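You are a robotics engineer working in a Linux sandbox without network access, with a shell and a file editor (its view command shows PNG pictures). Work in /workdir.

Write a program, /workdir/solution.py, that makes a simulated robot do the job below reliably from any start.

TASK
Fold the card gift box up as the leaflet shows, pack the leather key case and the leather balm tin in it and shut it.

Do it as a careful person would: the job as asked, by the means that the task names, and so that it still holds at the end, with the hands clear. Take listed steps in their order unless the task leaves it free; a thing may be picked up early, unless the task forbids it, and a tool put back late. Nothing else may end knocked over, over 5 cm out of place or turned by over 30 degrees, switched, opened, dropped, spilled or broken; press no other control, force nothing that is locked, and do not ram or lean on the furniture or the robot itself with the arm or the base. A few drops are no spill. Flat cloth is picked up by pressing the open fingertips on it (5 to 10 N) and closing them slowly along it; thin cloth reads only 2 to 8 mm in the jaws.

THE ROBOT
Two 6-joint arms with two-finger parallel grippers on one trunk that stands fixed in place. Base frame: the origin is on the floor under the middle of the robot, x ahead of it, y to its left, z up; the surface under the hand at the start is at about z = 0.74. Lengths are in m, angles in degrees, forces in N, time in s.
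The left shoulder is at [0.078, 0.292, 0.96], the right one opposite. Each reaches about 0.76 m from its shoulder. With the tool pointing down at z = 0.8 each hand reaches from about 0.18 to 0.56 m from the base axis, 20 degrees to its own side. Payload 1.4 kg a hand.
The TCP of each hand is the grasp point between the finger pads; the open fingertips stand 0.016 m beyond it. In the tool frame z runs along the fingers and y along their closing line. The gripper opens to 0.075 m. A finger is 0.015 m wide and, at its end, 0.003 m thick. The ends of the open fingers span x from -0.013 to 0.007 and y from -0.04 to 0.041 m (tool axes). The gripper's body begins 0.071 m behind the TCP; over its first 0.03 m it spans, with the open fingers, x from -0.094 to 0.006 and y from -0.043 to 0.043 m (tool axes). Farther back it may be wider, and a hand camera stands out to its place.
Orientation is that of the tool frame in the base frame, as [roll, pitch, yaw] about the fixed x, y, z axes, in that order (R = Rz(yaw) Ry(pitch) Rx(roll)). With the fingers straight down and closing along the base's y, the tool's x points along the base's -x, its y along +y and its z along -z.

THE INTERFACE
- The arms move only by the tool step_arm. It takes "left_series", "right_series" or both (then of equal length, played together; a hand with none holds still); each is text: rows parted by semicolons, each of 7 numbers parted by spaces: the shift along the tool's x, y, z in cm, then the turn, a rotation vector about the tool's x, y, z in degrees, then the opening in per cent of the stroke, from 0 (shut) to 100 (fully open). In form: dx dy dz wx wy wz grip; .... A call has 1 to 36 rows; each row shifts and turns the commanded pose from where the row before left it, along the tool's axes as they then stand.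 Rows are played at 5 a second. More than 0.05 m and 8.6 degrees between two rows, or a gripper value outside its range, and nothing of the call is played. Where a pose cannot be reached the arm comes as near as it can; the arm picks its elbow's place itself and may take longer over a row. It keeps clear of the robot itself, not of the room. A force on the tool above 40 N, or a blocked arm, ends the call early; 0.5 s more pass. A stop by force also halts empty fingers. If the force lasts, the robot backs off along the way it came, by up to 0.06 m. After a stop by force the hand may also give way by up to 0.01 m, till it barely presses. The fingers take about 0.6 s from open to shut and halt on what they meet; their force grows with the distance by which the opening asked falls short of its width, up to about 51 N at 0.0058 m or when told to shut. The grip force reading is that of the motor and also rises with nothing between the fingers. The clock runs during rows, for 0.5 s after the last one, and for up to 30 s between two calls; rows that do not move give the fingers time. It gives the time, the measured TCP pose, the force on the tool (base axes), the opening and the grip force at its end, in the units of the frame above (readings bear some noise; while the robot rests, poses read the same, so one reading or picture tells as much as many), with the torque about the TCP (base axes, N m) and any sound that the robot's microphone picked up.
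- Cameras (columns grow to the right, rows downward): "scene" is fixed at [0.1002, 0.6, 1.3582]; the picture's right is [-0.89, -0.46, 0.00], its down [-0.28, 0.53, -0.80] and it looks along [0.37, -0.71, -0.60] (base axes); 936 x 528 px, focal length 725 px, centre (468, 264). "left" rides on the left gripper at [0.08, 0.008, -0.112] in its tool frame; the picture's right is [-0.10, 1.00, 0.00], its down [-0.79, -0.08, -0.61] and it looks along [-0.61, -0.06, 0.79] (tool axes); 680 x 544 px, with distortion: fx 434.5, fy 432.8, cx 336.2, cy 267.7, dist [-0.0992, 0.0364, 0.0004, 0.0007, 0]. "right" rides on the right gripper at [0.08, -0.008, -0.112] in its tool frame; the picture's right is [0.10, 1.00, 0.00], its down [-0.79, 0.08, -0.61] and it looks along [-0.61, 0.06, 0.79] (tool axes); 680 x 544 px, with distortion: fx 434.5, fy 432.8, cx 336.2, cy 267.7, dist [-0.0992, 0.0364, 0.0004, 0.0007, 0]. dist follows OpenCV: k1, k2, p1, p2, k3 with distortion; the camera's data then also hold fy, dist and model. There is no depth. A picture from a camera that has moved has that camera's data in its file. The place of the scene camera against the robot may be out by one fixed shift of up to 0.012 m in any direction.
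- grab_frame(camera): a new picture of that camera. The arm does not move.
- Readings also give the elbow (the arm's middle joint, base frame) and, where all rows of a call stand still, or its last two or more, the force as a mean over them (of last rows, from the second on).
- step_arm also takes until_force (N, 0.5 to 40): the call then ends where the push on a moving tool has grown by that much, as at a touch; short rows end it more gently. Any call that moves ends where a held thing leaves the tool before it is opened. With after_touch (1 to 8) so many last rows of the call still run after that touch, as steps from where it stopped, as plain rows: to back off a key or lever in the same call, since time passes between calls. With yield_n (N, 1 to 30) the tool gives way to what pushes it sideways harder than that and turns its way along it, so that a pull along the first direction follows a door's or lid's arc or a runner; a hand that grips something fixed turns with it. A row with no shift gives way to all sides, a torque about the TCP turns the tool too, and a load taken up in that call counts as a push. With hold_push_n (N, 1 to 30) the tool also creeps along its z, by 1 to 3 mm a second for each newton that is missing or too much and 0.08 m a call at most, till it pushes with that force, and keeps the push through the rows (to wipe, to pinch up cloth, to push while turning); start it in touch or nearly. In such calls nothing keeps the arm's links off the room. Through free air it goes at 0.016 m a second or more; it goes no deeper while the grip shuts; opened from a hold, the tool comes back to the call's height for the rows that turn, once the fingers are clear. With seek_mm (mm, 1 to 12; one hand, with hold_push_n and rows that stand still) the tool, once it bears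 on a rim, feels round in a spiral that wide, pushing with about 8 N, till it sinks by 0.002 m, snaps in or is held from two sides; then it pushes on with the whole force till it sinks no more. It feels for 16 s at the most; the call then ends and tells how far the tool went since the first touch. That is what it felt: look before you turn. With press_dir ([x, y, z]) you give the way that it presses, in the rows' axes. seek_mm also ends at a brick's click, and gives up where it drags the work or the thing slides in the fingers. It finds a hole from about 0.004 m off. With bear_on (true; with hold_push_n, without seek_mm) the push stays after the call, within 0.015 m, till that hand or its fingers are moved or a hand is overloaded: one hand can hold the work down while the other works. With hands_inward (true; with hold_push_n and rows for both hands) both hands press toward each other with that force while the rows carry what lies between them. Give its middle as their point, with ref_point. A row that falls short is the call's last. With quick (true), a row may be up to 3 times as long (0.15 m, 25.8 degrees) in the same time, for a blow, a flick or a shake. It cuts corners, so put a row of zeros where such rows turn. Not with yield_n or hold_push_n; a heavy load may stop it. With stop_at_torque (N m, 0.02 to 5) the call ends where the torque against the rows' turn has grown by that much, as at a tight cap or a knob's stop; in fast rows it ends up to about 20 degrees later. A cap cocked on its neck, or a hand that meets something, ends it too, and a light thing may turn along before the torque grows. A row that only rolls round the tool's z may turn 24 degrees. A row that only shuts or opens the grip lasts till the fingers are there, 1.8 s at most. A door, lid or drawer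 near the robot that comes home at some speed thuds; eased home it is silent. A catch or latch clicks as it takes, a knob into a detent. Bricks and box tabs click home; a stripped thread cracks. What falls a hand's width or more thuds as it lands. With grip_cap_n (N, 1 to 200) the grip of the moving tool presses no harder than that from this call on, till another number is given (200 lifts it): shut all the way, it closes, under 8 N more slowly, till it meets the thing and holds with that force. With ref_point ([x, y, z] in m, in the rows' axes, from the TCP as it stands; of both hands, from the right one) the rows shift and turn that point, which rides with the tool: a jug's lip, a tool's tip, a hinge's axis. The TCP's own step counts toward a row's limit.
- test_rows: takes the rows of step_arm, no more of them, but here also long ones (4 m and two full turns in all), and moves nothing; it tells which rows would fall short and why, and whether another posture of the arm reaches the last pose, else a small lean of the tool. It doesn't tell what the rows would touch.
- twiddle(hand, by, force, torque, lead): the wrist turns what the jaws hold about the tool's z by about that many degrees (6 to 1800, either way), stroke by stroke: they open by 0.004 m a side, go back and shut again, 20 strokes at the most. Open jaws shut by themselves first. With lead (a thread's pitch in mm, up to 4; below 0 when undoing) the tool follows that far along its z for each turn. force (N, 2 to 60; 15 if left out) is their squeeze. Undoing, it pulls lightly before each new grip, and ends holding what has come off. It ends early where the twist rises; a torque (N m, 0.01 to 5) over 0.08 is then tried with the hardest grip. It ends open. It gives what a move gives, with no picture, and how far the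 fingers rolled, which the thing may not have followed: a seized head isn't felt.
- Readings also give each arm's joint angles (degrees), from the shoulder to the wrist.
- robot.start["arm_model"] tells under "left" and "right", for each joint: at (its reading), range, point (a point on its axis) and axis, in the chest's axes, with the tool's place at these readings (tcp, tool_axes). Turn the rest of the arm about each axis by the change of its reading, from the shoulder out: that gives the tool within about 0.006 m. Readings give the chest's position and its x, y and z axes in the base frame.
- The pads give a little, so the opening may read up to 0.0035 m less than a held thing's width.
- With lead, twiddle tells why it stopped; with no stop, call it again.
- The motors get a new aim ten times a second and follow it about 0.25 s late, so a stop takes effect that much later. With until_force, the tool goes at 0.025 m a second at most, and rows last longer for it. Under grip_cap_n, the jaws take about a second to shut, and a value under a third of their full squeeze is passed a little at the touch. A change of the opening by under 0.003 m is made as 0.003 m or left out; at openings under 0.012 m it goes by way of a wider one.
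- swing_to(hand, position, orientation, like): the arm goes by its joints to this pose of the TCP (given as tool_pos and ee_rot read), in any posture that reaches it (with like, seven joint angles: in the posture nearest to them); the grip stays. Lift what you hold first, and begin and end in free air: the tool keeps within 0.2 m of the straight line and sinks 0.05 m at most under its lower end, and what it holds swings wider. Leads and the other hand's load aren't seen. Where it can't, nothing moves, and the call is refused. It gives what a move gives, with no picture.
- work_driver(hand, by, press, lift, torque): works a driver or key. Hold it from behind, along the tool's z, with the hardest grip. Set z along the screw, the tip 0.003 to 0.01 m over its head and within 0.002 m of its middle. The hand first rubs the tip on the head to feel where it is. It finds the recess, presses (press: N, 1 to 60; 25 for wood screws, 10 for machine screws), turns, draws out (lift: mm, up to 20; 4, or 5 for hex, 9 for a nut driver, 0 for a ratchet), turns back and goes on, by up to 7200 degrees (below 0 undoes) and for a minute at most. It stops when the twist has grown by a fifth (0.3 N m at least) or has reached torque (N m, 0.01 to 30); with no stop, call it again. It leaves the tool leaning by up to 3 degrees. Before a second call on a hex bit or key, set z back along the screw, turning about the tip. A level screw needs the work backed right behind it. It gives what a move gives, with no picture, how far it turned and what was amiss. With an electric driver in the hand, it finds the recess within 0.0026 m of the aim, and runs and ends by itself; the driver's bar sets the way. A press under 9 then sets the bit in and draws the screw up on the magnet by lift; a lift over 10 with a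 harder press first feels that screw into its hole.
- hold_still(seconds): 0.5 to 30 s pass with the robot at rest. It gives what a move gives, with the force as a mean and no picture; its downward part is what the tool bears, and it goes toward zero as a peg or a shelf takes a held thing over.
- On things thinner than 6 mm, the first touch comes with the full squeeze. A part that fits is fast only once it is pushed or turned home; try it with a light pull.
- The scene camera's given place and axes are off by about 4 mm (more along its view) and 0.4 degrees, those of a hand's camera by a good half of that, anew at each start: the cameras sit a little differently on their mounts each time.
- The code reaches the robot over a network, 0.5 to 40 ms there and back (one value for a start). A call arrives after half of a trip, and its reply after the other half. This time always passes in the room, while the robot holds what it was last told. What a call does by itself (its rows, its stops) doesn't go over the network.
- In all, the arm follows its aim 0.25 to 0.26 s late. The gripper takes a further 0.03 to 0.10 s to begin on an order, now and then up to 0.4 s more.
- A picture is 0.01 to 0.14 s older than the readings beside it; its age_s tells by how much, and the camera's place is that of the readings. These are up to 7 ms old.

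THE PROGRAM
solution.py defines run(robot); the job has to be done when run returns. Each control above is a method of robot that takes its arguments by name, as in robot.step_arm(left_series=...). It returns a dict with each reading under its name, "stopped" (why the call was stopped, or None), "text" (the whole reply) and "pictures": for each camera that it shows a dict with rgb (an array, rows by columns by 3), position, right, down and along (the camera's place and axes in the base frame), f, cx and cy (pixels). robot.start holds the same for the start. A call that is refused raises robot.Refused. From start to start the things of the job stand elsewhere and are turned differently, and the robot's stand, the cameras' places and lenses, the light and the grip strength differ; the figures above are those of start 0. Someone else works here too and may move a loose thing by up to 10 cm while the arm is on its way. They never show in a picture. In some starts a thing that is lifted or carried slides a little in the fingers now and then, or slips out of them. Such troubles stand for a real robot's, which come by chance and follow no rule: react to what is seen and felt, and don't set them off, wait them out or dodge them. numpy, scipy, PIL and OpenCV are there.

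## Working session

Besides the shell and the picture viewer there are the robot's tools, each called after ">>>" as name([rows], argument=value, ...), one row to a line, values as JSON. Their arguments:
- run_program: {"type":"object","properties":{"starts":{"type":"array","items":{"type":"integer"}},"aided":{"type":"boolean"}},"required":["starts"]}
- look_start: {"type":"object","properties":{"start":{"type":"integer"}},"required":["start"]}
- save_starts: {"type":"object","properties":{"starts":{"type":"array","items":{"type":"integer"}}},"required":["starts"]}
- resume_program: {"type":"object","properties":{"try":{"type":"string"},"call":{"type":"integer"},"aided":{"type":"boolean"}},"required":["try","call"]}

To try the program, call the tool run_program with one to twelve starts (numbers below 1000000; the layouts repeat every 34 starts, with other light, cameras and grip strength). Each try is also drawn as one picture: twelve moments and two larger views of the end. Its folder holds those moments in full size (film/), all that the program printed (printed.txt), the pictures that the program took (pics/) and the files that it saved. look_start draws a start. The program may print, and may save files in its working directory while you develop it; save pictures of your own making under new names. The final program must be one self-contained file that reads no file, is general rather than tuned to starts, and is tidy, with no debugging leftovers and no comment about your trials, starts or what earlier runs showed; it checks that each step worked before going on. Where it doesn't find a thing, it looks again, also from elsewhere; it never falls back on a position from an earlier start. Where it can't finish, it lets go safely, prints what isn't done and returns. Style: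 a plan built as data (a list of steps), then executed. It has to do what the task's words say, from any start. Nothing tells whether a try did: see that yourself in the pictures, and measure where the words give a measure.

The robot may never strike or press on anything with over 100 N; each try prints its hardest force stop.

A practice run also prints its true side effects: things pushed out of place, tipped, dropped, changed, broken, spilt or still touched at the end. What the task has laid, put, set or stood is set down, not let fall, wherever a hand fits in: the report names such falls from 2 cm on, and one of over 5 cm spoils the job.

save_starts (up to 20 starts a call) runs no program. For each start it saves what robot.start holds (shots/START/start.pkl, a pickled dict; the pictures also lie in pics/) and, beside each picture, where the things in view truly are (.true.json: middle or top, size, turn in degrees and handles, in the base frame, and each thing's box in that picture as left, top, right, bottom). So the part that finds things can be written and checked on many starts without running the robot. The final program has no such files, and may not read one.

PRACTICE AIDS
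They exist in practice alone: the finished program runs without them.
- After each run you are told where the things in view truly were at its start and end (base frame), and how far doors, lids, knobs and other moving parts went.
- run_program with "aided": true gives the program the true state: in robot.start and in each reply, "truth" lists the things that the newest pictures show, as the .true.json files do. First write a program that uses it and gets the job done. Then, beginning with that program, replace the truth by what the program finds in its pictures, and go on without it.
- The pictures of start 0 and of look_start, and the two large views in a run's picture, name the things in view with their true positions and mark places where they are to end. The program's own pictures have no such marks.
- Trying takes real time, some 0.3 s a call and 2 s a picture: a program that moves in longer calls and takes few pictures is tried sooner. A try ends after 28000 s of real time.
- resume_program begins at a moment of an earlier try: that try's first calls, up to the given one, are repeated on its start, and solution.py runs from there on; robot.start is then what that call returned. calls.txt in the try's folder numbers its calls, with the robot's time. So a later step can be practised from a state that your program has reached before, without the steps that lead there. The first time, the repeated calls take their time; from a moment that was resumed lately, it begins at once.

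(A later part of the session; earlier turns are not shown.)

>>> run_program(starts=[1,23,26,27,9,0,24,3], aided=true)

```text
start 1: the program ran to its end; ended at 266 s after 131 calls; force stops 0; side effects: none; picture: runs/049_start1/film.png
truly, at the start (base frame, m): card gift box middle [0.355, -0.043, 0.741], turned 174.0 degrees; leather key case middle [0.516, 0.162, 0.75], turned -24.0 degrees; card gift box inside top [0.355, -0.044, 0.743], turned 174.0 degrees; leather balm tin middle [0.388, 0.188, 0.75], turned -76.0 degrees; card gift box right side middle [0.244, -0.031, 0.741], turned to -0.0 degrees (shut 90.0, open 0.0); card gift box right back ear middle [0.235, -0.122, 0.741], turned to 0.0 degrees (shut 90.0, open 0.0); card gift box right front ear middle [0.254, 0.061, 0.741], turned to -0.0 degrees (shut 90.0, open 0.0); card gift box back wall middle [0.346, -0.135, 0.741], turned to -0.0 degrees (shut 90.0, open 0.0); card gift box front wall middle [0.365, 0.049, 0.741], turned to -0.0 degrees (shut 90.0, open 0.0); card gift box wall top middle [0.368, 0.078, 0.741], turned to -0.0 degrees (shut 90.0, open 0.0); card gift box right lid wing middle [0.236, -0.213, 0.741], turned to 0.0 degrees (shut 90.0, open 0.0); card gift box lid middle [0.337, -0.221, 0.741], turned to -0.0 degrees (shut 90.0, open 0.0); card gift box inner wall middle [0.371, 0.106, 0.741], turned to -0.0 degrees (shut 90.0, open 0.0); card gift box left side middle [0.467, -0.054, 0.741], turned to -0.0 degrees (shut 90.0, open 0.0); card gift box left back ear middle [0.457, -0.146, 0.741], turned to 0.0 degrees (shut 90.0, open 0.0); card gift box left front ear middle [0.477, 0.038, 0.741], turned to -0.0 degrees (shut 90.0, open 0.0)
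truly, at the end (base frame, m): card gift box middle [0.396, 0.081, 0.742], turned 177.0 degrees; leather key case middle [0.445, 0.373, 0.75], turned 4.0 degrees; card gift box inside top [0.396, 0.079, 0.743], turned 177.0 degrees; card gift box right front ear middle [0.31, 0.178, 0.767], turned to -1.0 degrees (shut 90.0, open 0.0); card gift box inner wall middle [0.403, 0.231, 0.742], turned to -0.1 degrees (shut 90.0, open 0.0); card gift box wall top middle [0.402, 0.202, 0.742], turned to -0.0 degrees (shut 90.0, open 0.0); card gift box lid flap middle [0.382, -0.18, 0.742], turned to 0.0 degrees (shut 90.0, open 0.0); card gift box front wall middle [0.4, 0.173, 0.742], turned to 0.4 degrees (shut 90.0, open 0.0); card gift box right lid wing middle [0.285, -0.096, 0.742], turned to 0.2 degrees (shut 90.0, open 0.0); card gift box right side middle [0.305, 0.086, 0.767], turned to 81.2 degrees (shut 90.0, open 0.0); card gift box left front ear middle [0.502, 0.168, 0.762], turned to -0.0 degrees (shut 90.0, open 0.0); card gift box lid middle [0.386, -0.098, 0.742], turned to 0.3 degrees (shut 90.0, open 0.0)
truly, parts that move: card gift box right side turns from 90 (shut) to 0 (open) degrees: -0 at the start, -0 to 139 on the way, 81.2 at the end; card gift box right back ear turns from 90 (shut) to 0 (open) degrees: 0 at the start, -6.4 to 0.6 on the way, -0.9 at the end; card gift box right front ear turns from 90 (shut) to 0 (open) degrees: -0 at the start, -6.2 to 0.2 on the way, -1 at the end; card gift box back wall turns from 90 (shut) to 0 (open) degrees: -0 at the start, -0.7 to 0.7 on the way, -0.4 at the end; card gift box front wall turns from 90 (shut) to 0 (open) degrees: -0 at the start, -0 to 0.5 on the way, 0.4 at the end; card gift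 box wall top turns from 90 (shut) to 0 (open) degrees: -0 at the start, -0.1 to -0 on the way, -0 at the end; card gift box right lid wing turns from 90 (shut) to 0 (open) degrees: 0 at the start, 0 to 0.2 on the way, 0.2 at the end; card gift box lid turns from 90 (shut) to 0 (open) degrees: -0 at the start, -0.1 to 0.3 on the way, 0.3 at the end
Trying to turn the front ears in: the left hand cannot reach there
Trying to turn the front ears in: the left hand cannot reach there
Trying to turn the front ears in: the left hand cannot reach there

start 23: the program ran to its end; ended at 597 s after 246 calls; force stops 0; side effects: none; picture: runs/049_start23/film.png
truly, at the start (base frame, m): card gift box middle [0.363, -0.088, 0.741], turned 9.0 degrees; leather key case middle [0.464, 0.281, 0.75], turned -162.0 degrees; card gift box inside top [0.363, -0.086, 0.743], turned 9.0 degrees; leather balm tin middle [0.325, 0.278, 0.75], turned -61.0 degrees; card gift box left side middle [0.252, -0.106, 0.741], turned to -0.0 degrees (shut 90.0, open 0.0); card gift box back wall middle [0.348, 0.003, 0.741], turned to -0.0 degrees (shut 90.0, open 0.0); card gift box front wall middle [0.378, -0.179, 0.741], turned to -0.0 degrees (shut 90.0, open 0.0); card gift box left back ear middle [0.237, -0.016, 0.741], turned to 0.0 degrees (shut 90.0, open 0.0); card gift box left front ear middle [0.268, -0.198, 0.741], turned to -0.0 degrees (shut 90.0, open 0.0); card gift box wall top middle [0.383, -0.208, 0.741], turned to -0.0 degrees (shut 90.0, open 0.0); card gift box right side middle [0.474, -0.07, 0.741], turned to -0.0 degrees (shut 90.0, open 0.0); card gift box inner wall middle [0.387, -0.236, 0.741], turned to -0.0 degrees (shut 90.0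, open 0.0); card gift box right back ear middle [0.458, 0.021, 0.741], turned to 0.0 degrees (shut 90.0, open 0.0); card gift box lid middle [0.334, 0.089, 0.741], turned to -0.0 degrees (shut 90.0, open 0.0); card gift box right front ear middle [0.489, -0.161, 0.741], turned to -0.0 degrees (shut 90.0, open 0.0); card gift box left lid wing middle [0.234, 0.075, 0.741], turned to 0.0 degrees (shut 90.0, open 0.0)
truly, at the end (base frame, m): card gift box middle [0.387, -0.029, 0.741], turned 180.0 degrees; leather key case middle [0.454, 0.37, 0.75], turned 180.0 degrees; card gift box inside top [0.387, -0.03, 0.743], turned 180.0 degrees; leather balm tin middle [0.349, 0.373, 0.75], turned -61.0 degrees; card gift box lid flap middle [0.385, -0.29, 0.742], turned to 0.2 degrees (shut 90.0, open 0.0); card gift box right lid wing middle [0.285, -0.21, 0.742], turned to 0.3 degrees (shut 90.0, open 0.0); card gift box lid middle [0.386, -0.208, 0.742], turned to -0.5 degrees (shut 90.0, open 0.0); card gift box left lid wing middle [0.487, -0.211, 0.742], turned to 0.3 degrees (shut 90.0, open 0.0); card gift box right back ear middle [0.325, -0.091, 0.771], turned to 90.5 degrees (shut 90.0, open 0.0); card gift box back wall middle [0.386, -0.121, 0.742], turned to 0.3 degrees (shut 90.0, open 0.0); card gift box wall top middle [0.387, 0.072, 0.783], turned to 32.8 degrees (shut 90.0, open 0.0)
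truly, parts that move: card gift box left side turns from 90 (shut) to 0 (open) degrees: -0 at the start, -0 to 138.4 on the way, 81.4 at the end; card gift box back wall turns from 90 (shut) to 0 (open) degrees: -0 at the start, -2.6 to 1.5 on the way, 0.3 at the end; card gift box front wall turns from 90 (shut) to 0 (open) degrees: -0 at the start, -3.7 to 92.5 on the way, 48.4 at the end; card gift box left back ear turns from 90 (shut) to 0 (open) degrees: 0 at the start, -10.2 to 150.4 on the way, 87.7 at the end; card gift box left front ear turns from 90 (shut) to 0 (open) degrees: -0 at the start, -10 to 139.1 on the way, 81 at the end; card gift box wall top turns from 90 (shut) to 0 (open) degrees: -0 at the start, -0.1 to 59.8 on the way, 32.8 at the end; card gift box right side turns from 90 (shut) to 0 (open) degrees: -0 at the start, -0 to 139.2 on the way, 81.8 at the end; card gift box inner wall turns from 90 (shut) to 0 (open) degrees: -0 at the start, -0 to 121 on the way, 70.9 at the end
Trying to roll the front wall in and lock it: the fingers do not get down beside the wall
Trying to roll the front wall in and lock it: the fingers do not get down beside the wall
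Trying to roll the front wall in and lock it: the tabs have not clicked home

start 26: the program ran to its end; ended at 689 s after 278 calls; force stops 0; side effects: none; picture: runs/049_start26/film.png
truly, at the start (base frame, m): card gift box middle [0.467, -0.198, 0.741], turned -12.0 degrees; leather key case middle [0.637, 0.137, 0.75], turned -71.0 degrees; card gift box inside top [0.468, -0.196, 0.743], turned -12.0 degrees; leather balm tin middle [0.533, 0.134, 0.75], turned -120.0 degrees; card gift box left side middle [0.358, -0.174, 0.741], turned to -0.0 degrees (shut 90.0, open 0.0); card gift box left back ear middle [0.377, -0.085, 0.741], turned to 0.0 degrees (shut 90.0, open 0.0); card gift box left front ear middle [0.339, -0.265, 0.741], turned to -0.0 degrees (shut 90.0, open 0.0); card gift box back wall middle [0.487, -0.107, 0.741], turned to -0.0 degrees (shut 90.0, open 0.0); card gift box front wall middle [0.448, -0.288, 0.741], turned to -0.0 degrees (shut 90.0, open 0.0); card gift box wall top middle [0.442, -0.316, 0.741], turned to -0.0 degrees (shut 90.0, open 0.0); card gift box left lid wing middle [0.406, 0.002, 0.741], turned to 0.0 degrees (shut 90.0, open 0.0); card gift box inner wall middle [0.436, -0.344, 0.741], turned to -0.0 degrees (shut 90.0, open 0.0); card gift box lid middle [0.505, -0.022, 0.741], turned to -0.0 degrees (shut 90.0, open 0.0); card gift box right side middle [0.577, -0.221, 0.741], turned to -0.0 degrees (shut 90.0, open 0.0); card gift box right back ear middle [0.596, -0.131, 0.741], turned to 0.0 degrees (shut 90.0, open 0.0); card gift box right front ear middle [0.558, -0.311, 0.741], turned to -0.0 degrees (shut 90.0, open 0.0)
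truly, at the end (base frame, m): card gift box middle [0.407, -0.03, 0.741], turned 180.0 degrees; leather key case middle [0.492, 0.365, 0.75], turned -4.0 degrees; card gift box inside top [0.407, -0.032, 0.743], turned 180.0 degrees; leather balm tin middle [0.384, 0.37, 0.75], turned -120.0 degrees; card gift box lid flap middle [0.407, -0.292, 0.741], turned to 0.1 degrees (shut 90.0, open 0.0); card gift box right lid wing middle [0.306, -0.212, 0.742], turned to 0.6 degrees (shut 90.0, open 0.0); card gift box lid middle [0.407, -0.209, 0.742], turned to -0.3 degrees (shut 90.0, open 0.0); card gift box right back ear middle [0.34, -0.093, 0.774], turned to 90.5 degrees (shut 90.0, open 0.0); card gift box left lid wing middle [0.508, -0.212, 0.742], turned to 0.1 degrees (shut 90.0, open 0.0); card gift box back wall middle [0.407, -0.122, 0.742], turned to 0.2 degrees (shut 90.0, open 0.0); card gift box wall top middle [0.407, 0.088, 0.758], turned to 33.5 degrees (shut 90.0, open 0.0); card gift box inner wall middle [0.407, 0.076, 0.781], turned to 76.4 degrees (shut 90.0, open 0.0)
truly, parts that move: card gift box left side turns from 90 (shut) to 0 (open) degrees: -0 at the start, -0 to 140.1 on the way, 82.2 at the end; card gift box left back ear turns from 90 (shut) to 0 (open) degrees: 0 at the start, -9.9 to 149.2 on the way, 62.3 at the end; card gift box left front ear turns from 90 (shut) to 0 (open) degrees: -0 at the start, -9.7 to 149.8 on the way, 87.6 at the end; card gift box back wall turns from 90 (shut) to 0 (open) degrees: -0 at the start, -1.9 to 1 on the way, 0.2 at the end; card gift box front wall turns from 90 (shut) to 0 (open) degrees: -0 at the start, -2.9 to 92 on the way, 15.8 at the end; card gift box wall top turns from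 90 (shut) to 0 (open) degrees: -0 at the start, -0.1 to 60.4 on the way, 33.5 at the end; card gift box left lid wing turns from 90 (shut) to 0 (open) degrees: 0 at the start, 0 to 0.2 on the way, 0.1 at the end; card gift box inner wall turns from 90 (shut) to 0 (open) degrees: -0 at the start, -0.1 to 125.4 on the way, 76.4 at the end
Trying to fold one side up: the side+ has not come up
Trying to roll the front wall in and lock it: the tabs have not clicked home
Trying to roll the front wall in and lock it: the inner wall is not between the fingers
Trying to roll the front wall in and lock it: the inner wall is not between the fingers

start 27: the program ran to its end; ended at 634 s after 256 calls; force stops 0; side effects: none; picture: runs/049_start27/film.png
truly, at the start (base frame, m): card gift box middle [0.52, -0.066, 0.741], turned 163.0 degrees; leather key case middle [0.639, 0.24, 0.75], turned 111.0 degrees; card gift box inside top [0.519, -0.067, 0.743], turned 163.0 degrees; leather balm tin middle [0.544, 0.222, 0.75], turned -114.0 degrees; card gift box lid flap middle [0.446, -0.317, 0.741], turned to 0.0 degrees (shut 90.0, open 0.0); card gift box right lid wing middle [0.371, -0.212, 0.741], turned to 0.0 degrees (shut 90.0, open 0.0); card gift box lid middle [0.469, -0.238, 0.741], turned to -0.0 degrees (shut 90.0, open 0.0); card gift box left lid wing middle [0.565, -0.269, 0.741], turned to 0.0 degrees (shut 90.0, open 0.0); card gift box right back ear middle [0.386, -0.122, 0.741], turned to 0.0 degrees (shut 90.0, open 0.0); card gift box back wall middle [0.494, -0.154, 0.741], turned to -0.0 degrees (shut 90.0, open 0.0)
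truly, at the end (base frame, m): card gift box middle [0.432, -0.025, 0.741], turned -178.0 degrees; leather key case middle [0.546, 0.365, 0.75], turned 173.0 degrees; card gift box inside top [0.432, -0.027, 0.743], turned -178.0 degrees; leather balm tin middle [0.431, 0.37, 0.75], turned 68.0 degrees; card gift box right lid wing middle [0.337, -0.21, 0.742], turned to 0.1 degrees (shut 90.0, open 0.0); card gift box lid flap middle [0.44, -0.287, 0.742], turned to 0.1 degrees (shut 90.0, open 0.0); card gift box lid middle [0.437, -0.204, 0.742], turned to -0.2 degrees (shut 90.0, open 0.0); card gift box right back ear middle [0.372, -0.09, 0.771], turned to 90.8 degrees (shut 90.0, open 0.0)
truly, parts that move: card gift box lid flap turns from 90 (shut) to 0 (open) degrees: 0 at the start, 0 to 0.1 on the way, 0.1 at the end; card gift box right lid wing turns from 90 (shut) to 0 (open) degrees: 0 at the start, 0 to 0.1 on the way, 0.1 at the end; card gift box lid turns from 90 (shut) to 0 (open) degrees: -0 at the start, -0.3 to 1.8 on the way, -0.2 at the end; card gift box left lid wing turns from 90 (shut) to 0 (open) degrees: 0 at the start, 0 to 0.5 on the way, 0.4 at the end; card gift box right back ear turns from 90 (shut) to 0 (open) degrees: 0 at the start, -9.3 to 155.8 on the way, 90.8 at the end; card gift box back wall turns from 90 (shut) to 0 (open) degrees: -0 at the start, -2.5 to 0.8 on the way, 0.1 at the end; card gift box right front ear turns from 90 (shut) to 0 (open) degrees: -0 at the start, -10.3 to 152.7 on the way, 89.4 at the end; card gift box right side turns from 90 (shut) to 0 (open) degrees: -0 at the start, -0 to 138 on the way, 81.1 at the end
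Trying to put the key case aside: the key case is not between the fingers
Trying to roll the front wall in and lock it: the fingers do not get down beside the wall
Trying to roll the front wall in and lock it: the robot stopped early (stopped in row 17 (left hand): the arm was blocked; the commanded pose is now the measured one)
Trying to roll the front wall in and lock it: the fingers do not get down beside the wall

start 9: the program ran to its end; ended at 662 s after 273 calls; force stops 1, the hardest at 40 N; side effects: none; picture: runs/049_start9/film.png
truly, at the start (base frame, m): card gift box middle [0.448, -0.058, 0.741], turned 148.0 degrees; leather key case middle [0.567, 0.209, 0.75], turned -21.0 degrees; card gift box inside top [0.447, -0.059, 0.743], turned 148.0 degrees; leather balm tin middle [0.443, 0.249, 0.75], turned -82.0 degrees; card gift box lid flap middle [0.311, -0.28, 0.741], turned to 0.0 degrees (shut 90.0, open 0.0); card gift box left lid wing middle [0.438, -0.266, 0.741], turned to 0.0 degrees (shut 90.0, open 0.0); card gift box lid middle [0.354, -0.21, 0.741], turned to -0.0 degrees (shut 90.0, open 0.0); card gift box right lid wing middle [0.267, -0.16, 0.741], turned to 0.0 degrees (shut 90.0, open 0.0); card gift box back wall middle [0.4, -0.136, 0.741], turned to -0.0 degrees (shut 90.0, open 0.0); card gift box left back ear middle [0.495, -0.195, 0.741], turned to 0.0 degrees (shut 90.0, open 0.0); card gift box right back ear middle [0.305, -0.077, 0.741], turned to 0.0 degrees (shut 90.0, open 0.0)
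truly, at the end (base frame, m): card gift box middle [0.41, -0.031, 0.741], turned 180.0 degrees; leather key case middle [0.459, 0.365, 0.75], turned 5.0 degrees; card gift box inside top [0.41, -0.033, 0.743], turned 180.0 degrees; leather balm tin middle [0.353, 0.366, 0.75], turned -82.0 degrees; card gift box lid flap middle [0.408, -0.293, 0.742], turned to 0.1 degrees (shut 90.0, open 0.0); card gift box right lid wing middle [0.308, -0.212, 0.742], turned to 0.3 degrees (shut 90.0, open 0.0); card gift box lid middle [0.409, -0.21, 0.742], turned to -0.4 degrees (shut 90.0, open 0.0); card gift box right back ear middle [0.348, -0.093, 0.771], turned to 91.0 degrees (shut 90.0, open 0.0); card gift box left lid wing middle [0.51, -0.214, 0.742], turned to 0.3 degrees (shut 90.0, open 0.0); card gift box back wall middle [0.409, -0.123, 0.742], turned to 0.3 degrees (shut 90.0, open 0.0); card gift box wall top middle [0.411, 0.068, 0.785], turned to 16.1 degrees (shut 90.0, open 0.0)
truly, parts that move: card gift box lid flap turns from 90 (shut) to 0 (open) degrees: 0 at the start, 0 to 0.1 on the way, 0.1 at the end; card gift box left lid wing turns from 90 (shut) to 0 (open) degrees: 0 at the start, 0 to 0.4 on the way, 0.3 at the end; card gift box lid turns from 90 (shut) to 0 (open) degrees: -0 at the start, -0.4 to 1.5 on the way, -0.4 at the end; card gift box right lid wing turns from 90 (shut) to 0 (open) degrees: 0 at the start, 0 to 0.3 on the way, 0.3 at the end; card gift box back wall turns from 90 (shut) to 0 (open) degrees: -0 at the start, -2.2 to 0.8 on the way, 0.3 at the end; card gift box left back ear turns from 90 (shut) to 0 (open) degrees: 0 at the start, -9.8 to 152.8 on the way, 89.3 at the end; card gift box right back ear turns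 from 90 (shut) to 0 (open) degrees: 0 at the start, -9.9 to 155.9 on the way, 91 at the end; card gift box right front ear turns from 90 (shut) to 0 (open) degrees: -0 at the start, -9.9 to 152.5 on the way, 88 at the end
Trying to fold the other side up: the robot stopped early (stopped in row 2 (right hand): the force on the tool passed its limit at 40 N (the readings are from after the stop); the commanded pose is now the measured one)
Trying to roll the front wall in and lock it: the fingers do not get down beside the wall
Trying to roll the front wall in and lock it: the tabs have not clicked home
Trying to roll the front wall in and lock it: the fingers do not get down beside the wall

start 0: the program ran to its end; ended at 595 s after 246 calls; force stops 0; side effects: none; picture: runs/049_start0/film.png
truly, at the start (base frame, m): card gift box middle [0.315, -0.047, 0.741], turned 164.0 degrees; leather key case middle [0.485, 0.186, 0.75], turned -106.0 degrees; card gift box inside top [0.315, -0.049, 0.743], turned 164.0 degrees; leather balm tin middle [0.388, 0.195, 0.75], turned -122.0 degrees; card gift box back wall middle [0.289, -0.136, 0.741], turned to -0.0 degrees (shut 90.0, open 0.0); card gift box left back ear middle [0.397, -0.167, 0.741], turned to 0.0 degrees (shut 90.0, open 0.0); card gift box lid middle [0.264, -0.219, 0.741], turned to -0.0 degrees (shut 90.0, open 0.0); card gift box left side middle [0.423, -0.079, 0.741], turned to -0.0 degrees (shut 90.0, open 0.0); card gift box right back ear middle [0.182, -0.104, 0.741], turned to 0.0 degrees (shut 90.0, open 0.0); card gift box right side middle [0.207, -0.015, 0.741], turned to -0.0 degrees (shut 90.0, open 0.0); card gift box left lid wing middle [0.36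, -0.25, 0.741], turned to 0.0 degrees (shut 90.0, open 0.0); card gift box front wall middle [0.341, 0.041, 0.741], turned to -0.0 degrees (shut 90.0, open 0.0); card gift box right lid wing middle [0.167, -0.193, 0.741], turned to 0.0 degrees (shut 90.0, open 0.0); card gift box wall top middle [0.349, 0.069, 0.741], turned to -0.0 degrees (shut 90.0, open 0.0); card gift box left front ear middle [0.449, 0.01, 0.741], turned to -0.0 degrees (shut 90.0, open 0.0); card gift box lid flap middle [0.241, -0.298, 0.741], turned to 0.0 degrees (shut 90.0, open 0.0)
truly, at the end (base frame, m): card gift box middle [0.398, -0.029, 0.741], turned -179.0 degrees; card gift box inside top [0.398, -0.03, 0.743], turned -179.0 degrees; card gift box lid flap middle [0.401, -0.29, 0.742], turned to 0.1 degrees (shut 90.0, open 0.0); card gift box right lid wing middle [0.299, -0.212, 0.742], turned to 0.2 degrees (shut 90.0, open 0.0); card gift box lid middle [0.4, -0.208, 0.742], turned to -0.3 degrees (shut 90.0, open 0.0); card gift box right back ear middle [0.337, -0.092, 0.771], turned to 90.6 degrees (shut 90.0, open 0.0); card gift box left lid wing middle [0.501, -0.21, 0.742], turned to 0.4 degrees (shut 90.0, open 0.0); card gift box back wall middle [0.399, -0.121, 0.742], turned to 0.2 degrees (shut 90.0, open 0.0)
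truly, parts that move: card gift box back wall turns from 90 (shut) to 0 (open) degrees: -0 at the start, -2.5 to 0.8 on the way, 0.2 at the end; card gift box left back ear turns from 90 (shut) to 0 (open) degrees: 0 at the start, -9.9 to 155.3 on the way, 90.6 at the end; card gift box lid turns from 90 (shut) to 0 (open) degrees: -0 at the start, -0.5 to 1.8 on the way, -0.3 at the end; card gift box left side turns from 90 (shut) to 0 (open) degrees: -0 at the start, -0 to 139.9 on the way, 82.1 at the end; card gift box right back ear turns from 90 (shut) to 0 (open) degrees: 0 at the start, -9.7 to 155.3 on the way, 90.6 at the end; card gift box right side turns from 90 (shut) to 0 (open) degrees: -0 at the start, -0 to 138.9 on the way, 81.6 at the end; card gift box left lid wing turns from 90 (shut) to 0 (open) degrees: 0 at the start, 0 to 0.5 on the way, 0.4 at the end; card gift box front wall turns from 90 (shut) to 0 (open) degrees: -0 at the start, -2.2 to 91.9 on the way, 52.3 at the end
Trying to roll the front wall in and lock it: the tabs have not clicked home
Trying to roll the front wall in and lock it: the fingers do not get down beside the wall
Trying to roll the front wall in and lock it: the fingers do not get down beside the wall

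start 24: the program ran to its end; ended at 256 s after 128 calls; force stops 0; side effects: none; picture: runs/049_start24/film.png
truly, at the start (base frame, m): card gift box middle [0.5, -0.179, 0.741], turned -156.0 degrees; leather key case middle [0.592, 0.123, 0.75], turned -72.0 degrees; card gift box inside top [0.501, -0.18, 0.743], turned -156.0 degrees; leather balm tin middle [0.492, 0.094, 0.75], turned -81.0 degrees; card gift box inner wall middle [0.438, -0.042, 0.741], turned to -0.0 degrees (shut 90.0, open 0.0); card gift box right lid wing middle [0.484, -0.386, 0.741], turned to 0.0 degrees (shut 90.0, open 0.0); card gift box wall top middle [0.45, -0.068, 0.741], turned to -0.0 degrees (shut 90.0, open 0.0); card gift box right back ear middle [0.436, -0.308, 0.741], turned to 0.0 degrees (shut 90.0, open 0.0); card gift box front wall middle [0.462, -0.095, 0.741], turned to -0.0 degrees (shut 90.0, open 0.0); card gift box left front ear middle [0.564, -0.048, 0.741], turned to -0.0 degrees (shut 90.0, open 0.0); card gift box right front ear middle [0.36, -0.141, 0.741], turned to -0.0 degrees (shut 90.0, open 0.0); card gift box lid flap middle [0.609, -0.417, 0.741], turned to 0.0 degrees (shut 90.0, open 0.0); card gift box right side middle [0.398, -0.225, 0.741], turned to -0.0 degrees (shut 90.0, open 0.0); card gift box lid middle [0.574, -0.342, 0.741], turned to -0.0 degrees (shut 90.0, open 0.0); card gift box back wall middle [0.538, -0.263, 0.741], turned to -0.0 degrees (shut 90.0, open 0.0); card gift box left side middle [0.602, -0.132, 0.741], turned to -0.0 degrees (shut 90.0, open 0.0)
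truly, at the end (base frame, m): card gift box middle [0.413, -0.229, 0.741], turned -144.0 degrees; leather key case middle [0.485, 0.374, 0.75], turned -175.0 degrees; card gift box inside top [0.414, -0.231, 0.743], turned -144.0 degrees; leather balm tin middle [0.384, 0.372, 0.75], turned -81.0 degrees; card gift box right back ear middle [0.376, -0.369, 0.742], turned to 0.2 degrees (shut 90.0, open 0.0); card gift box right side middle [0.322, -0.295, 0.742], turned to 0.3 degrees (shut 90.0, open 0.0); card gift box right lid wing middle [0.438, -0.436, 0.742], turned to 0.1 degrees (shut 90.0, open 0.0); card gift box right front ear middle [0.268, -0.22, 0.742], turned to -0.1 degrees (shut 90.0, open 0.0); card gift box back wall middle [0.467, -0.304, 0.742], turned to 0.0 degrees (shut 90.0, open 0.0); card gift box lid middle [0.518, -0.375, 0.742], turned to -0.0 degrees (shut 90.0, open 0.0); card gift box front wall middle [0.359, -0.155, 0.742], turned to 0.3 degrees (shut 90.0, open 0.0); card gift box lid flap middle [0.566, -0.441, 0.742], turned to 0.0 degrees (shut 90.0, open 0.0); card gift box wall top middle [0.342, -0.131, 0.742], turned to -0.0 degrees (shut 90.0, open 0.0); card gift box inner wall middle [0.325, -0.108, 0.742], turned to -0.1 degrees (shut 90.0, open 0.0); card gift box left back ear middle [0.555, -0.24, 0.754], turned to 0.6 degrees (shut 90.0, open 0.0); card gift box left side middle [0.501, -0.165, 0.753], turned to 27.8 degrees (shut 90.0, open 0.0)
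truly, parts that move: card gift box inner wall turns from 90 (shut) to 0 (open) degrees: -0 at the start, -0.1 to -0 on the way, -0.1 at the end; card gift box right lid wing turns from 90 (shut) to 0 (open) degrees: 0 at the start, 0 to 0.1 on the way, 0.1 at the end; card gift box wall top turns from 90 (shut) to 0 (open) degrees: -0 at the start, -0 to -0 on the way, -0 at the end; card gift box right back ear turns from 90 (shut) to 0 (open) degrees: 0 at the start, 0 to 0.2 on the way, 0.2 at the end; card gift box front wall turns from 90 (shut) to 0 (open) degrees: -0 at the start, -0 to 0.5 on the way, 0.3 at the end; card gift box left front ear turns from 90 (shut) to 0 (open) degrees: -0 at the start, -0 to 0.9 on the way, 0.7 at the end; card gift box right front ear turns from 90 (shut) to 0 (open) degrees: -0 at the start, -0.1 to 0.1 on the way, -0.1 at the end; card gift box lid flap turns from 90 (shut) to 0 (open) degrees: 0 at the start, 0 to 0 on the way, 0 at the end
Trying to fold one side up: the side- has not come up
Trying to fold one side up: the robot stopped early (stopped in row 3 (right hand): the arm was blocked (hand on something outside); the commanded pose is now the measured one)
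Trying to fold one side up: the robot stopped early (stopped in row 3 (right hand): the arm was blocked (hand on something outside); the commanded pose is now the measured one)

start 3: the program ran to its end; ended at 232 s after 124 calls; force stops 0; side effects: none; picture: runs/049_start3/film.png
truly, at the start (base frame, m): card gift box middle [0.349, -0.044, 0.741], turned -152.0 degrees; leather key case middle [0.488, 0.27, 0.75], turned 83.0 degrees; card gift box inside top [0.349, -0.046, 0.743], turned -152.0 degrees; leather balm tin middle [0.357, 0.184, 0.75], turned -100.0 degrees; card gift box right side middle [0.25, -0.098, 0.741], turned to -0.0 degrees (shut 90.0, open 0.0); card gift box right front ear middle [0.206, -0.016, 0.741], turned to -0.0 degrees (shut 90.0, open 0.0); card gift box front wall middle [0.305, 0.037, 0.741], turned to -0.0 degrees (shut 90.0, open 0.0); card gift box wall top middle [0.291, 0.062, 0.741], turned to -0.0 degrees (shut 90.0, open 0.0); card gift box right back ear middle [0.294, -0.178, 0.741], turned to 0.0 degrees (shut 90.0, open 0.0); card gift box inner wall middle [0.277, 0.087, 0.741], turned to -0.0 degrees (shut 90.0, open 0.0); card gift box back wall middle [0.393, -0.125, 0.741], turned to -0.0 degrees (shut 90.0, open 0.0); card gift box left side middle [0.447, 0.009, 0.741], turned to -0.0 degrees (shut 90.0, open 0.0); card gift box left front ear middle [0.403, 0.091, 0.741], turned to -0.0 degrees (shut 90.0, open 0.0); card gift box right lid wing middle [0.347, -0.252, 0.741], turned to 0.0 degrees (shut 90.0, open 0.0); card gift box lid middle [0.434, -0.202, 0.741], turned to -0.0 degrees (shut 90.0, open 0.0); card gift box left back ear middle [0.491, -0.071, 0.741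], turned to 0.0 degrees (shut 90.0, open 0.0)
truly, at the end (base frame, m): card gift box middle [0.355, -0.041, 0.742], turned -150.0 degrees; leather key case middle [0.452, 0.373, 0.75], turned -180.0 degrees; card gift box inside top [0.356, -0.043, 0.743], turned -150.0 degrees; leather balm tin middle [0.347, 0.371, 0.75], turned -100.0 degrees; card gift box right lid wing middle [0.358, -0.25, 0.742], turned to 0.3 degrees (shut 90.0, open 0.0); card gift box right back ear middle [0.303, -0.177, 0.742], turned to 0.2 degrees (shut 90.0, open 0.0); card gift box lid flap middle [0.485, -0.269, 0.741], turned to 0.0 degrees (shut 90.0, open 0.0); card gift box lid middle [0.444, -0.197, 0.742], turned to 0.0 degrees (shut 90.0, open 0.0); card gift box right side middle [0.258, -0.097, 0.742], turned to 0.8 degrees (shut 90.0, open 0.0); card gift box inner wall middle [0.281, 0.088, 0.742], turned to -0.0 degrees (shut 90.0, open 0.0); card gift box back wall middle [0.401, -0.122, 0.742], turned to -0.0 degrees (shut 90.0, open 0.0); card gift box left front ear middle [0.402, 0.092, 0.756], turned to -0.0 degrees (shut 90.0, open 0.0); card gift box wall top middle [0.295, 0.064, 0.742], turned to -0.0 degrees (shut 90.0, open 0.0)
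truly, parts that move: card gift box right side turns from 90 (shut) to 0 (open) degrees: -0 at the start, -0 to 0.8 on the way, 0.8 at the end; card gift box right front ear turns from 90 (shut) to 0 (open) degrees: -0 at the start, -0 to 0.2 on the way, 0.2 at the end; card gift box front wall turns from 90 (shut) to 0 (open) degrees: -0 at the start, -0 to 0.2 on the way, 0.1 at the end; card gift box wall top turns from 90 (shut) to 0 (open) degrees: -0 at the start, -0 to -0 on the way, -0 at the end; card gift box right back ear turns from 90 (shut) to 0 (open) degrees: 0 at the start, 0 to 0.2 on the way, 0.2 at the end; card gift box inner wall turns from 90 (shut) to 0 (open) degrees: -0 at the start, -0 to -0 on the way, -0 at the end; card gift box back wall turns from 90 (shut) to 0 (open) degrees: -0 at the start, -0 to 0.2 on the way, -0 at the end; card gift box left side turns from 90 (shut) to 0 (open) degrees: -0 at the start, -0 to 67.4 on the way, 34.1 at the end
Trying to fold one side up: the robot stopped early (stopped in row 3 (right hand): the arm was blocked (hand on something outside); the commanded pose is now the measured one)
Trying to fold one side up: the robot stopped early (stopped in row 3 (right hand): the arm was blocked (hand on something outside); the commanded pose is now the measured one)
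Trying to fold one side up: the robot stopped early (stopped in row 3 (right hand): the arm was blocked (hand on something outside); the commanded pose is now the measured one)
```

```bash
cd /workdir; for d in runs/049*; do echo $d $(grep STEP $d/log.txt | head -1 | awk '{print $NF}') $(grep STEP $d/log.txt | tail -1 | awk '{print $(NF-1), $NF}') $(stat -c %y $d/log.txt | cut -c12-19); done; python3 dev/brief.py 049 | cut -c1-260
```

```text
runs/049_start0 02:10:23 t=421 02:25:55 02:31:39
runs/049_start1 02:09:15 t=211 02:17:40 02:19:20
runs/049_start23 02:10:31 t=417 02:26:30 02:32:27
runs/049_start24 02:09:15 t=116 02:13:58 02:18:42
runs/049_start26 02:10:31 t=502 02:29:00 02:35:14
runs/049_start27 02:10:34 t=489 02:27:53 02:32:42
runs/049_start3 02:09:14 t=114 02:13:53 02:17:43
runs/049_start9 02:09:11 t=481 02:28:01 02:34:31
== 049_start0
find the blank, the leaflet and the things @0 t=0: <5 miss 0.56> <16 miss 1.16> 
put the balm tin aside @43 t=68: <0.73 [-1 3] -0 z750> <0.74 [1 6] -0 z750> 
put the key case aside @53 t=90: <0.65 [-2 4] -0 z750> <0.65 [-2 6] -1 z750> 
fold one side up @65 t=113: s-=82 fe-=-1 be-=-1
fold the other side up @84 t=157: s-=82 s+=81 fe+=-1 be+=-1
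turn the front ears in @106 t=206: s+=81 ba=1 li=0 fe+=89 s-=82 fe-=88
turn the back ears in @133 t=292: s+=82 fr=-1 be+=91 s-=82 be-=91
raise the front wall @163 t=379: s-=82 be-=84 fr=40 to=1 in=1
roll the front wall in and lock it @180 t=421: (left) 
    PRINT Trying to roll the front wall in and lock it: the tabs have not clicked home <look216 m0.002 fr=39 to=48 in=105 err[-1 1] 0.1 true fr=45 to=34 in=71> <look218 m0.000 fr=41 to=47 in=96 err[2 0] -0.1 true fr=45 to=34 in=71> 
    PRINT Trying to roll the front wall in and lock it: the fingers do not get down beside the wall <look233 m0.000 fr=44 to=39 in=43 err[-1 0] -0.1 true fr=52 to=9 in=71> <look235 m0.000 fr=45 to=39 in=42 err[2 0] -0.2 true fr=52 to=9 in=71> 
    PRINT Trying to roll the front wall in and lock it: the fingers do not get down beside the wall 
    GAVE UP roll the front wall in and lock it fr=52 to=11 in=71 fe-=88 fe+=89 s+=82 s-=82 be-=90
== 049_start1
find the blank, the leaflet and the things @0 t=0: <5 miss 0.74> <18 miss 1.24> 
put the balm tin aside @43 t=67: <0.75 [-1 2] 0 z750> <0.75 [-3 5] 0 z750> 
put the key case aside @52 t=90: <0.67 [-2 5] 0 z750> <0.68 [-5 5] -1 z750> 
fold one side up @64 t=111: <look85 m0.006 s-=97 err[-32 1] -1.2 true s-=54> s-=54
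fold the other side up @85 t=159: <look90 m0.071 s+=1 err[0 0] 0.2 true s+=0> s-=54 s+=81 fe+=-1 be+=-1
turn the front ears in @108 t=211: 
    PRINT Trying to turn the front ears in: the left hand cannot reach there 
    PRINT Trying to turn the front ears in: the left hand cannot reach there 
    PRINT Trying to turn the front ears in: the left hand cannot reach there 
    GAVE UP turn the front ears in s+=81
== 049_start23
find the blank, the leaflet and the things @0 t=0: <6 miss 0.99> <22 miss 1.23> 
put the balm tin aside @43 t=64: <0.82 [1 1] 0 z750> <0.82 [0 4] 0 z750> 
put the key case aside @53 t=86: <0.73 [0 3] -0 z750> <0.72 [1 4] -2 z750> 
fold one side up @63 t=102: s+=81 fe+=-1 be+=-1
fold the other side up @83 t=147: s+=81 s-=81 fe-=-1 be-=-1
turn the front ears in @106 t=206: s+=82 ba=1 li=0 fe+=89 s-=82 fe-=81
turn the back ears in @133 t=291: s+=82 fr=-1 be+=91 in=2 s-=81 be-=88
raise the front wall @162 t=377: s-=82 fr=39 to=1 in=1 fe-=81
roll the front wall in and lock it @179 t=417: 
    PRINT Trying to roll the front wall in and lock it: the fingers do not get down beside the wall <look193 m0.010 fr=62 to=7 in=5 err[-1 2] 0.1 true fr=52 to=29 in=40> <look195 m0.000 fr=67 to=1 in=1 err[3 1] 0.1 true fr=52 to=29 in=40> 
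    PRINT Trying to roll the front wall in and lock it: the fingers do not get down beside the wall <look209 m0.000 fr=48 to=36 in=32 err[-2 1] 0.0 true fr=52 to=29 in=40> (left) (left) 
    PRINT Trying to roll the front wall in and lock it: the tabs have not clicked home 
    GAVE UP roll the front wall in and lock it fr=50 to=33 in=71 s-=81 fe-=81 fe+=88 s+=82
== 049_start24
find the blank, the leaflet and the things @0 t=0: <6 miss 0.97> <22 miss 1.35> 
put the balm tin aside @43 t=67: <0.81 [-4 4] 0 z750> <0.81 [-5 6] 0 z750> 
put the key case aside @55 t=93: <0.65 [-4 6] 0 z750> <0.65 [-4 6] -0 z750> 
fold one side up @65 t=116: 
    PRINT Trying to fold one side up: the side- has not come up 
    PRINT Trying to fold one side up: the robot stopped early (stopped in row 3 (right hand): the arm was blocked (hand on something outside); the commanded pose is now the measured one) 
    PRINT Trying to fold one side up: the robot stopped early (stopped in row 3 (right hand): the arm was blocked (hand on something outside); the commanded pose is now the measured one) 
    GAVE UP fold one side up s-=28
== 049_start26
find the blank, the leaflet and the things @0 t=0: <6 miss 1.26> <22 miss 1.40> 
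put the balm tin aside @43 t=68: <0.76 [-4 3] -0 z750> <0.81 [-6 4] -0 z750> 
put the key case aside @55 t=95: <0.72 [-6 5] -1 z750> <0.68 [-8 6] -0 z750> 
fold one side up @67 t=118: 
    PRINT Trying to fold one side up: the side+ has not come up s+=81 fe+=-1 be+=-1
fold the other side up @109 t=210: s+=81 s-=82 fe-=-1 be-=-1
turn the front ears in @139 t=293: <look162 m0.001 fe+=82 fe-=85 err[5 4] -0.4 true fe+=89 fe-=88> s+=81 ba=0 fe+=89 s-=82 fe-=88
turn the back ears in @162 t=374: s+=82 fr=1 be+=91 s-=82 be-=87
raise the front wall @192 t=462: s-=83 be-=62 fr=40 to=1 in=1
roll the front wall in and lock it @208 t=502: 
    PRINT Trying to roll the front wall in and lock it: the tabs have not clicked home <look243 m0.000 fr=5 to=44 in=62 err[5 3] 1.0 true fr=16 to=30 in=67> <look245 m0.003 fr=5 to=44 in=62 err[2 3] -0.1 true fr=16 to=30 in=67> 
    PRINT Trying to roll the front wall in and lock it: the inner wall is not between the fingers <look263 m0.000 fr=7 to=42 in=72 err[5 2] 1.0 true fr=16 to=34 in=75> 
    PRINT Trying to roll the front wall in and lock it: the inner wall is not between the fingers 
    GAVE UP roll the front wall in and lock it fr=16 to=34 in=76 fe-=88 fe+=87 s+=72 s-=82
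== 049_start27
find the blank, the leaflet and the things @0 t=0: <6 miss 1.64> <22 miss 1.60> 
put the balm tin aside @43 t=69: <0.80 [-6 5] -0 z750> <0.82 [-5 7] -0 z750> 
put the key case aside @54 t=99: <0.66 [-7 9] 0 z750> 
    PRINT Trying to put the key case aside: the key case is not between the fingers <0.63 [-7 2] -1 z750> <0.64 [-7 4] -1 z750> <0.63 [-6 6] -0 z750> 
fold one side up @81 t=152: s-=81 fe-=-1 be-=-1
fold the other side up @107 t=212: s-=81 s+=81 fe+=-1 be+=-1
turn the front ears in @130 t=264: s+=81 ba=0 li=0 fe+=90 s-=82 fe-=90
turn the back ears in @159 t=347: s+=81 fr=-1 be+=91 s-=82 be-=91
raise the front wall @184 t=427: s+=81 s-=82 be-=73 fr=40 to=1 in=1
roll the front wall in and lock it @206 t=489: 
    PRINT Trying to roll the front wall in and lock it: the fingers do not get down beside the wall <look221 m0.025 fr=34 to=0 in=0 err[-5 55] -3.1 true fr=52 to=29 in=43> <look221 m0.000 s+=65 s-=101 fr=26 to=81 in=11 err[-18 10] -3.5 true s+=81 s-=82 fr=52 t
    PRINT Trying to roll the front wall in and lock it: the robot stopped early (stopped in row 17 (left hand): the arm was blocked; the commanded pose is now the measured one) <look243 m0.000 fr=42 to=98 in=50 err[-15 1] -3.3 true fr=52 to=33 in=71> <look245 
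    PRINT Trying to roll the front wall in and lock it: the fingers do not get down beside the wall 
    GAVE UP roll the front wall in and lock it fr=52 to=22 in=71 fe+=89 fe-=90 s+=81 s-=82 be-=84
== 049_start3
find the blank, the leaflet and the things @0 t=0: <6 miss 0.81> <22 miss 1.14> 
put the balm tin aside @43 t=68: <0.76 [-1 2] -0 z750> <0.77 [-4 5] -0 z750> 
put the key case aside @55 t=93: <0.73 [-2 3] -1 z750> <0.74 [-5 5] 1 z750> 
fold one side up @66 t=114: 
    PRINT Trying to fold one side up: the robot stopped early (stopped in row 3 (right hand): the arm was blocked (hand on something outside); the commanded pose is now the measured one) 
    PRINT Trying to fold one side up: the robot stopped early (stopped in row 3 (right hand): the arm was blocked (hand on something outside); the commanded pose is now the measured one) 
    PRINT Trying to fold one side up: the robot stopped early (stopped in row 3 (right hand): the arm was blocked (hand on something outside); the commanded pose is now the measured one) 
    GAVE UP fold one side up s-=34
== 049_start9
find the blank, the leaflet and the things @0 t=0: <6 miss 0.93> <22 miss 1.16> 
put the balm tin aside @44 t=76: <0.79 [-2 4] 0 z750> <0.79 [-4 5] 0 z750> 
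put the key case aside @53 t=98: <0.71 [-2 6] -0 z750> <0.72 [-4 6] -1 z750> 
fold one side up @65 t=118: s+=82 fe+=-1 be+=-1
fold the other side up @86 t=165: 
    PRINT Trying to fold the other side up: the robot stopped early (stopped in row 2 (right hand): the force on the tool passed its limit at 40 N (the readings are from after the stop); the com s+=82 s-=80 fe-=-1 be-=-1
turn the front ears in @131 t=272: s+=83 ba=0 fe+=89 s-=81 fe-=84
turn the back ears in @159 t=358: fr=-0 be+=91 s-=81 be-=90
raise the front wall @187 t=441: s-=81 fr=40 to=1 in=1 fe-=84
roll the front wall in and lock it @203 t=481: 
    PRINT Trying to roll the front wall in and lock it: the fingers do not get down beside the wall <look217 m0.001 fr=48 to=38 in=25 err[0 0] 0.1 true fr=52 to=28 in=35> (left) (left) 
    PRINT Trying to roll the front wall in and lock it: the tabs have not clicked home <look257 m0.000 fr=34 to=51 in=47 err[0 -1] -0.1 true fr=41 to=30 in=66> <look259 m0.000 fr=37 to=45 in=49 err[1 -2] -0.3 true fr=41 to=30 in=66> 
    PRINT Trying to roll the front wall in and lock it: the fingers do not get down beside the wall 
    GAVE UP roll the front wall in and lock it fr=52 to=16 in=71 fe-=84 fe+=89 s-=81 s+=82
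```

```bash
cd /workdir; for n in 0 23 26 27 9; do python3 dev/brief.py 049_start$n "roll the front" | awk '/PRINT/{print; exit} {print}' | grep -v chose | cut -c1-150; done
```

```text
== 049_start0
STEP roll the front wall in and lock it call 180 t=421 02:25:55
 181 lock_front:8 L[3 -184 74] a[-2 0 1] F[0 0 2] g75.0/0 | 403 -29 180 
 182 pin:5 R[-1 43 12] a[1 1 1] F[4 2 2] g0.0/39 | 403 -29 180 
 184 pin:7 R[-20 52 0] a[20 -8 5] F[3 0 25] g0.0/39 | 403 -29 180 
 185 roll_over:7 L[2 -89 76] a[-1 -1 -1] F[2 -3 0] g59.4/0 | 403 -29 180 fr=90 to=4 in=4 fe-=90 
 186 roll_over:12 L[3 -51 49] a[-2 -3 -2] F[2 -2 6] g50.5/2 | 403 -29 180 fr=92 to=55 in=22 fe+=103 fe-=103 
 187 roll_over:12 L[3 -50 45] a[-2 1 -12] F[3 -5 12] g41.6/0 | 403 -29 180 to=43 in=53 fe+=100 fe-=101 
 188 roll_over:12 L[3 -52 30] a[-2 0 -16] F[3 -3 10] g33.5/2 | 403 -29 180 to=38 in=94 s+=84 fe+=92 s-=84 fe-=92 
 STOP 189 stopped in row 9 (left hand): the held thing left the tool
 190 roll_over:17 L[-1 -63 10] a[1 -1 -4] F[-1 1 2] g11.4/4 | 404 -30 180 to=55 in=121 s+=88 fe+=90 s-=88 fe-=90 be-=112 
 191 roll_over:18 L[-1 -64 9] a[2 -1 -4] F[-2 2 2] g8.5/29 | 404 -30 180 to=58 
 193 roll_over:22 L[-1 -65 9] a[2 -1 -7] F[1 0 5] g8.5/30 | 404 -30 180 to=60 in=119 
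 194 roll_over:23 L[-1 -63 77] a[1 -2 1] F[-4 4 -1] g29.5/0 | 404 -30 180 fr=52 to=34 in=71 s+=82 fe+=88 s-=82 fe-=88 
 195 lock_front:16 L[1 -63 66] a[0 0 2] F[5 -3 0] g0.0/40 | 404 -30 180 
 199 lock_front:18 L[1 -62 97] a[0 -1 -1] F[8 -6 -1] g0.0/39 | 404 -30 180 fr=47 
 200 lock_front:16 L[-43 -62 68] a[-1 -1 0] F[5 -3 0] g0.0/39 | 404 -30 180 
 202 lock_front:18 L[-44 -64 93] a[0 1 3] F[3 -1 -3] g0.0/39 | 404 -30 180 
 203 lock_front:16 L[43 -62 67] a[3 -1 1] F[-5 3 0] g0.0/39 | 404 -30 180 in=74 
 207 lock_front:18 L[45 -62 98] a[1 0 -2] F[0 -1 -1] g0.0/40 | 404 -30 180 fr=45 in=71 
 208 unpin:1 R[2 105 54] a[-2 -6 1] F[-4 0 -2] g0.0/39 | 404 -30 180 be-=91 
PRINT Trying to roll the front wall in and lock it: the tabs have not clicked home
== 049_start23
STEP roll the front wall in and lock it call 179 t=417 02:26:30
 180 lock_front:8 L[5 -182 72] a[-2 -1 3] F[3 0 5] g75.0/0 | 383 -28 180 
 181 pin:5 R[-1 47 11] a[1 -1 2] F[3 2 2] g0.0/38 | 383 -28 180 
 183 pin:7 R[-6 51 -2] a[6 -5 7] F[0 -1 23] g0.0/37 | 383 -28 180 
 184 roll_over:7 L[3 -86 75] a[-1 -3 0] F[2 -2 1] g60.5/0 | 383 -28 180 fr=90 to=6 in=5 s-=79 fe-=91 
 185 roll_over:12 L[3 -51 50] a[-1 -2 -3] F[2 -3 8] g50.3/1 | 383 -28 180 fr=92 to=59 in=16 fe+=108 s-=82 fe-=108 
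 186 roll_over:12 L[3 -48 47] a[-1 0 -14] F[3 -6 12] g41.0/2 | 383 -28 180 to=50 in=42 s+=84 s-=83 fe-=106 
 187 roll_over:12 L[3 -49 46] a[-1 -2 -31] F[5 -6 17] g35.0/9 | 383 -28 180 to=26 in=82 fe+=101 fe-=100 
PRINT Trying to roll the front wall in and lock it: the fingers do not get down beside the wall
== 049_start26
STEP roll the front wall in and lock it call 208 t=502 02:29:00
 209 lock_front:8 L[7 -180 74] a[-1 0 1] F[-2 0 1] g74.5/0 | 403 -28 179 
 210 pin:5 R[4 50 12] a[-1 -2 2] F[2 2 2] g0.0/40 | 403 -28 179 
 214 pin:7 R[3 54 -1] a[0 -6 6] F[0 1 21] g0.0/40 | 403 -28 179 
 215 roll_over:7 L[5 -85 77] a[-1 -1 -2] F[2 -3 1] g60.4/0 | 403 -28 179 fr=90 to=6 in=5 fe-=91 
 216 roll_over:12 L[6 -50 49] a[-2 0 -2] F[2 -3 7] g50.2/1 | 403 -28 179 to=58 in=18 fe+=104 fe-=104 
 217 roll_over:12 L[6 -48 46] a[-2 3 -12] F[4 -6 11] g40.7/1 | 403 -28 179 to=50 in=46 s+=84 fe+=102 fe-=102 
 218 roll_over:12 L[7 -51 16] a[-3 3 -2] F[0 -2 5] g33.4/2 | 403 -28 179 to=58 in=89 s+=87 fe+=92 s-=87 fe-=92 
 219 roll_over:17 L[5 -61 9] a[-1 3 -3] F[-3 3 1] g11.0/3 | 403 -28 179 to=56 in=120 fe+=90 fe-=90 
 220 roll_over:18 L[6 -62 9] a[-1 2 -3] F[-3 2 2] g8.4/33 | 403 -28 179 to=58 
 222 roll_over:22 L[5 -62 8] a[-1 2 -5] F[0 0 4] g8.4/32 | 403 -28 179 to=60 
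 223 roll_over:23 L[4 -59 77] a[0 -1 1] F[2 -2 -1] g30.4/0 | 403 -28 179 fr=52 to=34 in=71 s+=82 fe+=88 s-=82 fe-=88 
 224 lock_front:16 L[6 -59 67] a[-2 1 1] F[6 -4 0] g0.0/36 | 403 -28 179 
 226 lock_front:18 L[3 -58 98] a[1 0 -3] F[4 -3 -2] g0.0/36 | 403 -28 179 fr=47 
 227 lock_front:16 L[-36 -61 68] a[-4 2 -1] F[8 -5 -1] g0.0/35 | 403 -28 179 
 231 lock_front:18 L[-42 -56 99] a[2 -2 -4] F[-1 0 -1] g0.0/36 | 403 -28 179 fr=42 
 232 lock_front:16 L[51 -59 70] a[-2 1 -3] F[-6 4 -1] g0.0/36 | 403 -28 179 
 236 lock_front:18 L[51 -59 95] a[-2 1 0] F[1 0 -1] g0.0/36 | 403 -28 179 fr=16 to=30 in=67 s+=72 fe+=72 
 237 unpin:1 R[1 101 55] a[1 2 0] F[1 -1 -2] g0.0/40 | 403 -28 180 
PRINT Trying to roll the front wall in and lock it: the tabs have not clicked home
== 049_start27
STEP roll the front wall in and lock it call 206 t=489 02:27:53
 207 lock_front:8 L[3 -179 74] a[-1 -1 1] F[-4 0 1] g74.4/0 | 444 -32 180 
 208 pin:5 R[1 48 11] a[0 0 2] F[5 2 1] g0.0/44 | 444 -32 180 
 211 pin:7 R[-8 49 0] a[9 -1 5] F[-2 0 22] g0.0/43 | 444 -32 180 
 212 roll_over:7 L[1 -83 76] a[0 -3 -1] F[3 -3 0] g60.0/0 | 444 -32 180 fr=91 to=8 in=7 fe+=91 
 213 roll_over:12 L[2 -48 49] a[-1 -2 -2] F[1 -1 6] g50.6/1 | 444 -32 180 fr=92 to=60 in=18 fe+=107 fe-=106 
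 214 roll_over:12 L[2 -48 47] a[-1 4 -13] F[8 -9 11] g40.8/3 | 444 -32 180 to=46 in=50 s+=83 fe+=105 fe-=104 
 215 roll_over:12 L[2 -50 45] a[-1 2 -31] F[5 -6 13] g34.8/9 | 444 -32 180 to=24 in=88 fe+=99 s-=84 fe-=98 
PRINT Trying to roll the front wall in and lock it: the fingers do not get down beside the wall
== 049_start9
STEP roll the front wall in and lock it call 203 t=481 02:28:01
 204 lock_front:8 L[-1 -186 72] a[0 0 3] F[0 1 1] g74.9/0 | 402 -30 180 
 205 pin:5 R[2 43 12] a[-2 -1 1] F[4 2 3] g0.0/36 | 402 -30 180 
 207 pin:7 R[-4 47 -1] a[4 -5 7] F[0 -1 23] g0.0/37 | 402 -30 180 
 208 roll_over:7 L[1 -90 75] a[-2 -2 0] F[4 -2 0] g60.1/0 | 402 -30 180 fr=90 to=4 in=4 fe-=90 
 209 roll_over:12 L[1 -55 49] a[-2 -1 -2] F[3 -2 7] g51.1/1 | 402 -30 180 fr=92 to=57 in=17 fe+=104 fe-=105 
 210 roll_over:12 L[0 -51 47] a[-1 0 -13] F[3 -5 11] g40.2/0 | 402 -30 180 to=55 in=37 s-=84 
 211 roll_over:12 L[0 -52 45] a[-1 -2 -31] F[4 -5 15] g33.9/5 | 402 -30 180 to=37 in=71 fe+=100 fe-=100 
PRINT Trying to roll the front wall in and lock it: the fingers do not get down beside the wall
```

```bash
cd /workdir; ls runs | head -60 | tr '\n' ' '; grep -l "click" runs/0[23]*/log.txt
```

```text
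003_start7 004_start14 004_start7 004_start8 005_start7 006_start7 007_start7 008_start18 009_start18 010_start18 011_start18 012_start18 013_start18 014_start7 015_start18 016_start18 017_start18 018_start18 019_start9 020_start9 021_start9 022_start9 023_start9 024_start9 025_start9 026_start9 027_start9 028_start9 029_start9 030_start9 031_start9 032_start9 033_start9 034_start9 035_start9 036_start9 037_start9 038_start9 039_start9 040_start9 041_start9 042_start9 043_start9 044_start9 045_start0 045_start10 045_start13 045_start2 045_start20 045_start23 045_start24 045_start26 045_start27 045_start3 045_start31 045_start6 046_start0 046_start24 046_start26 046_start9 runs/034_start9/log.txt
runs/035_start9/log.txt
```

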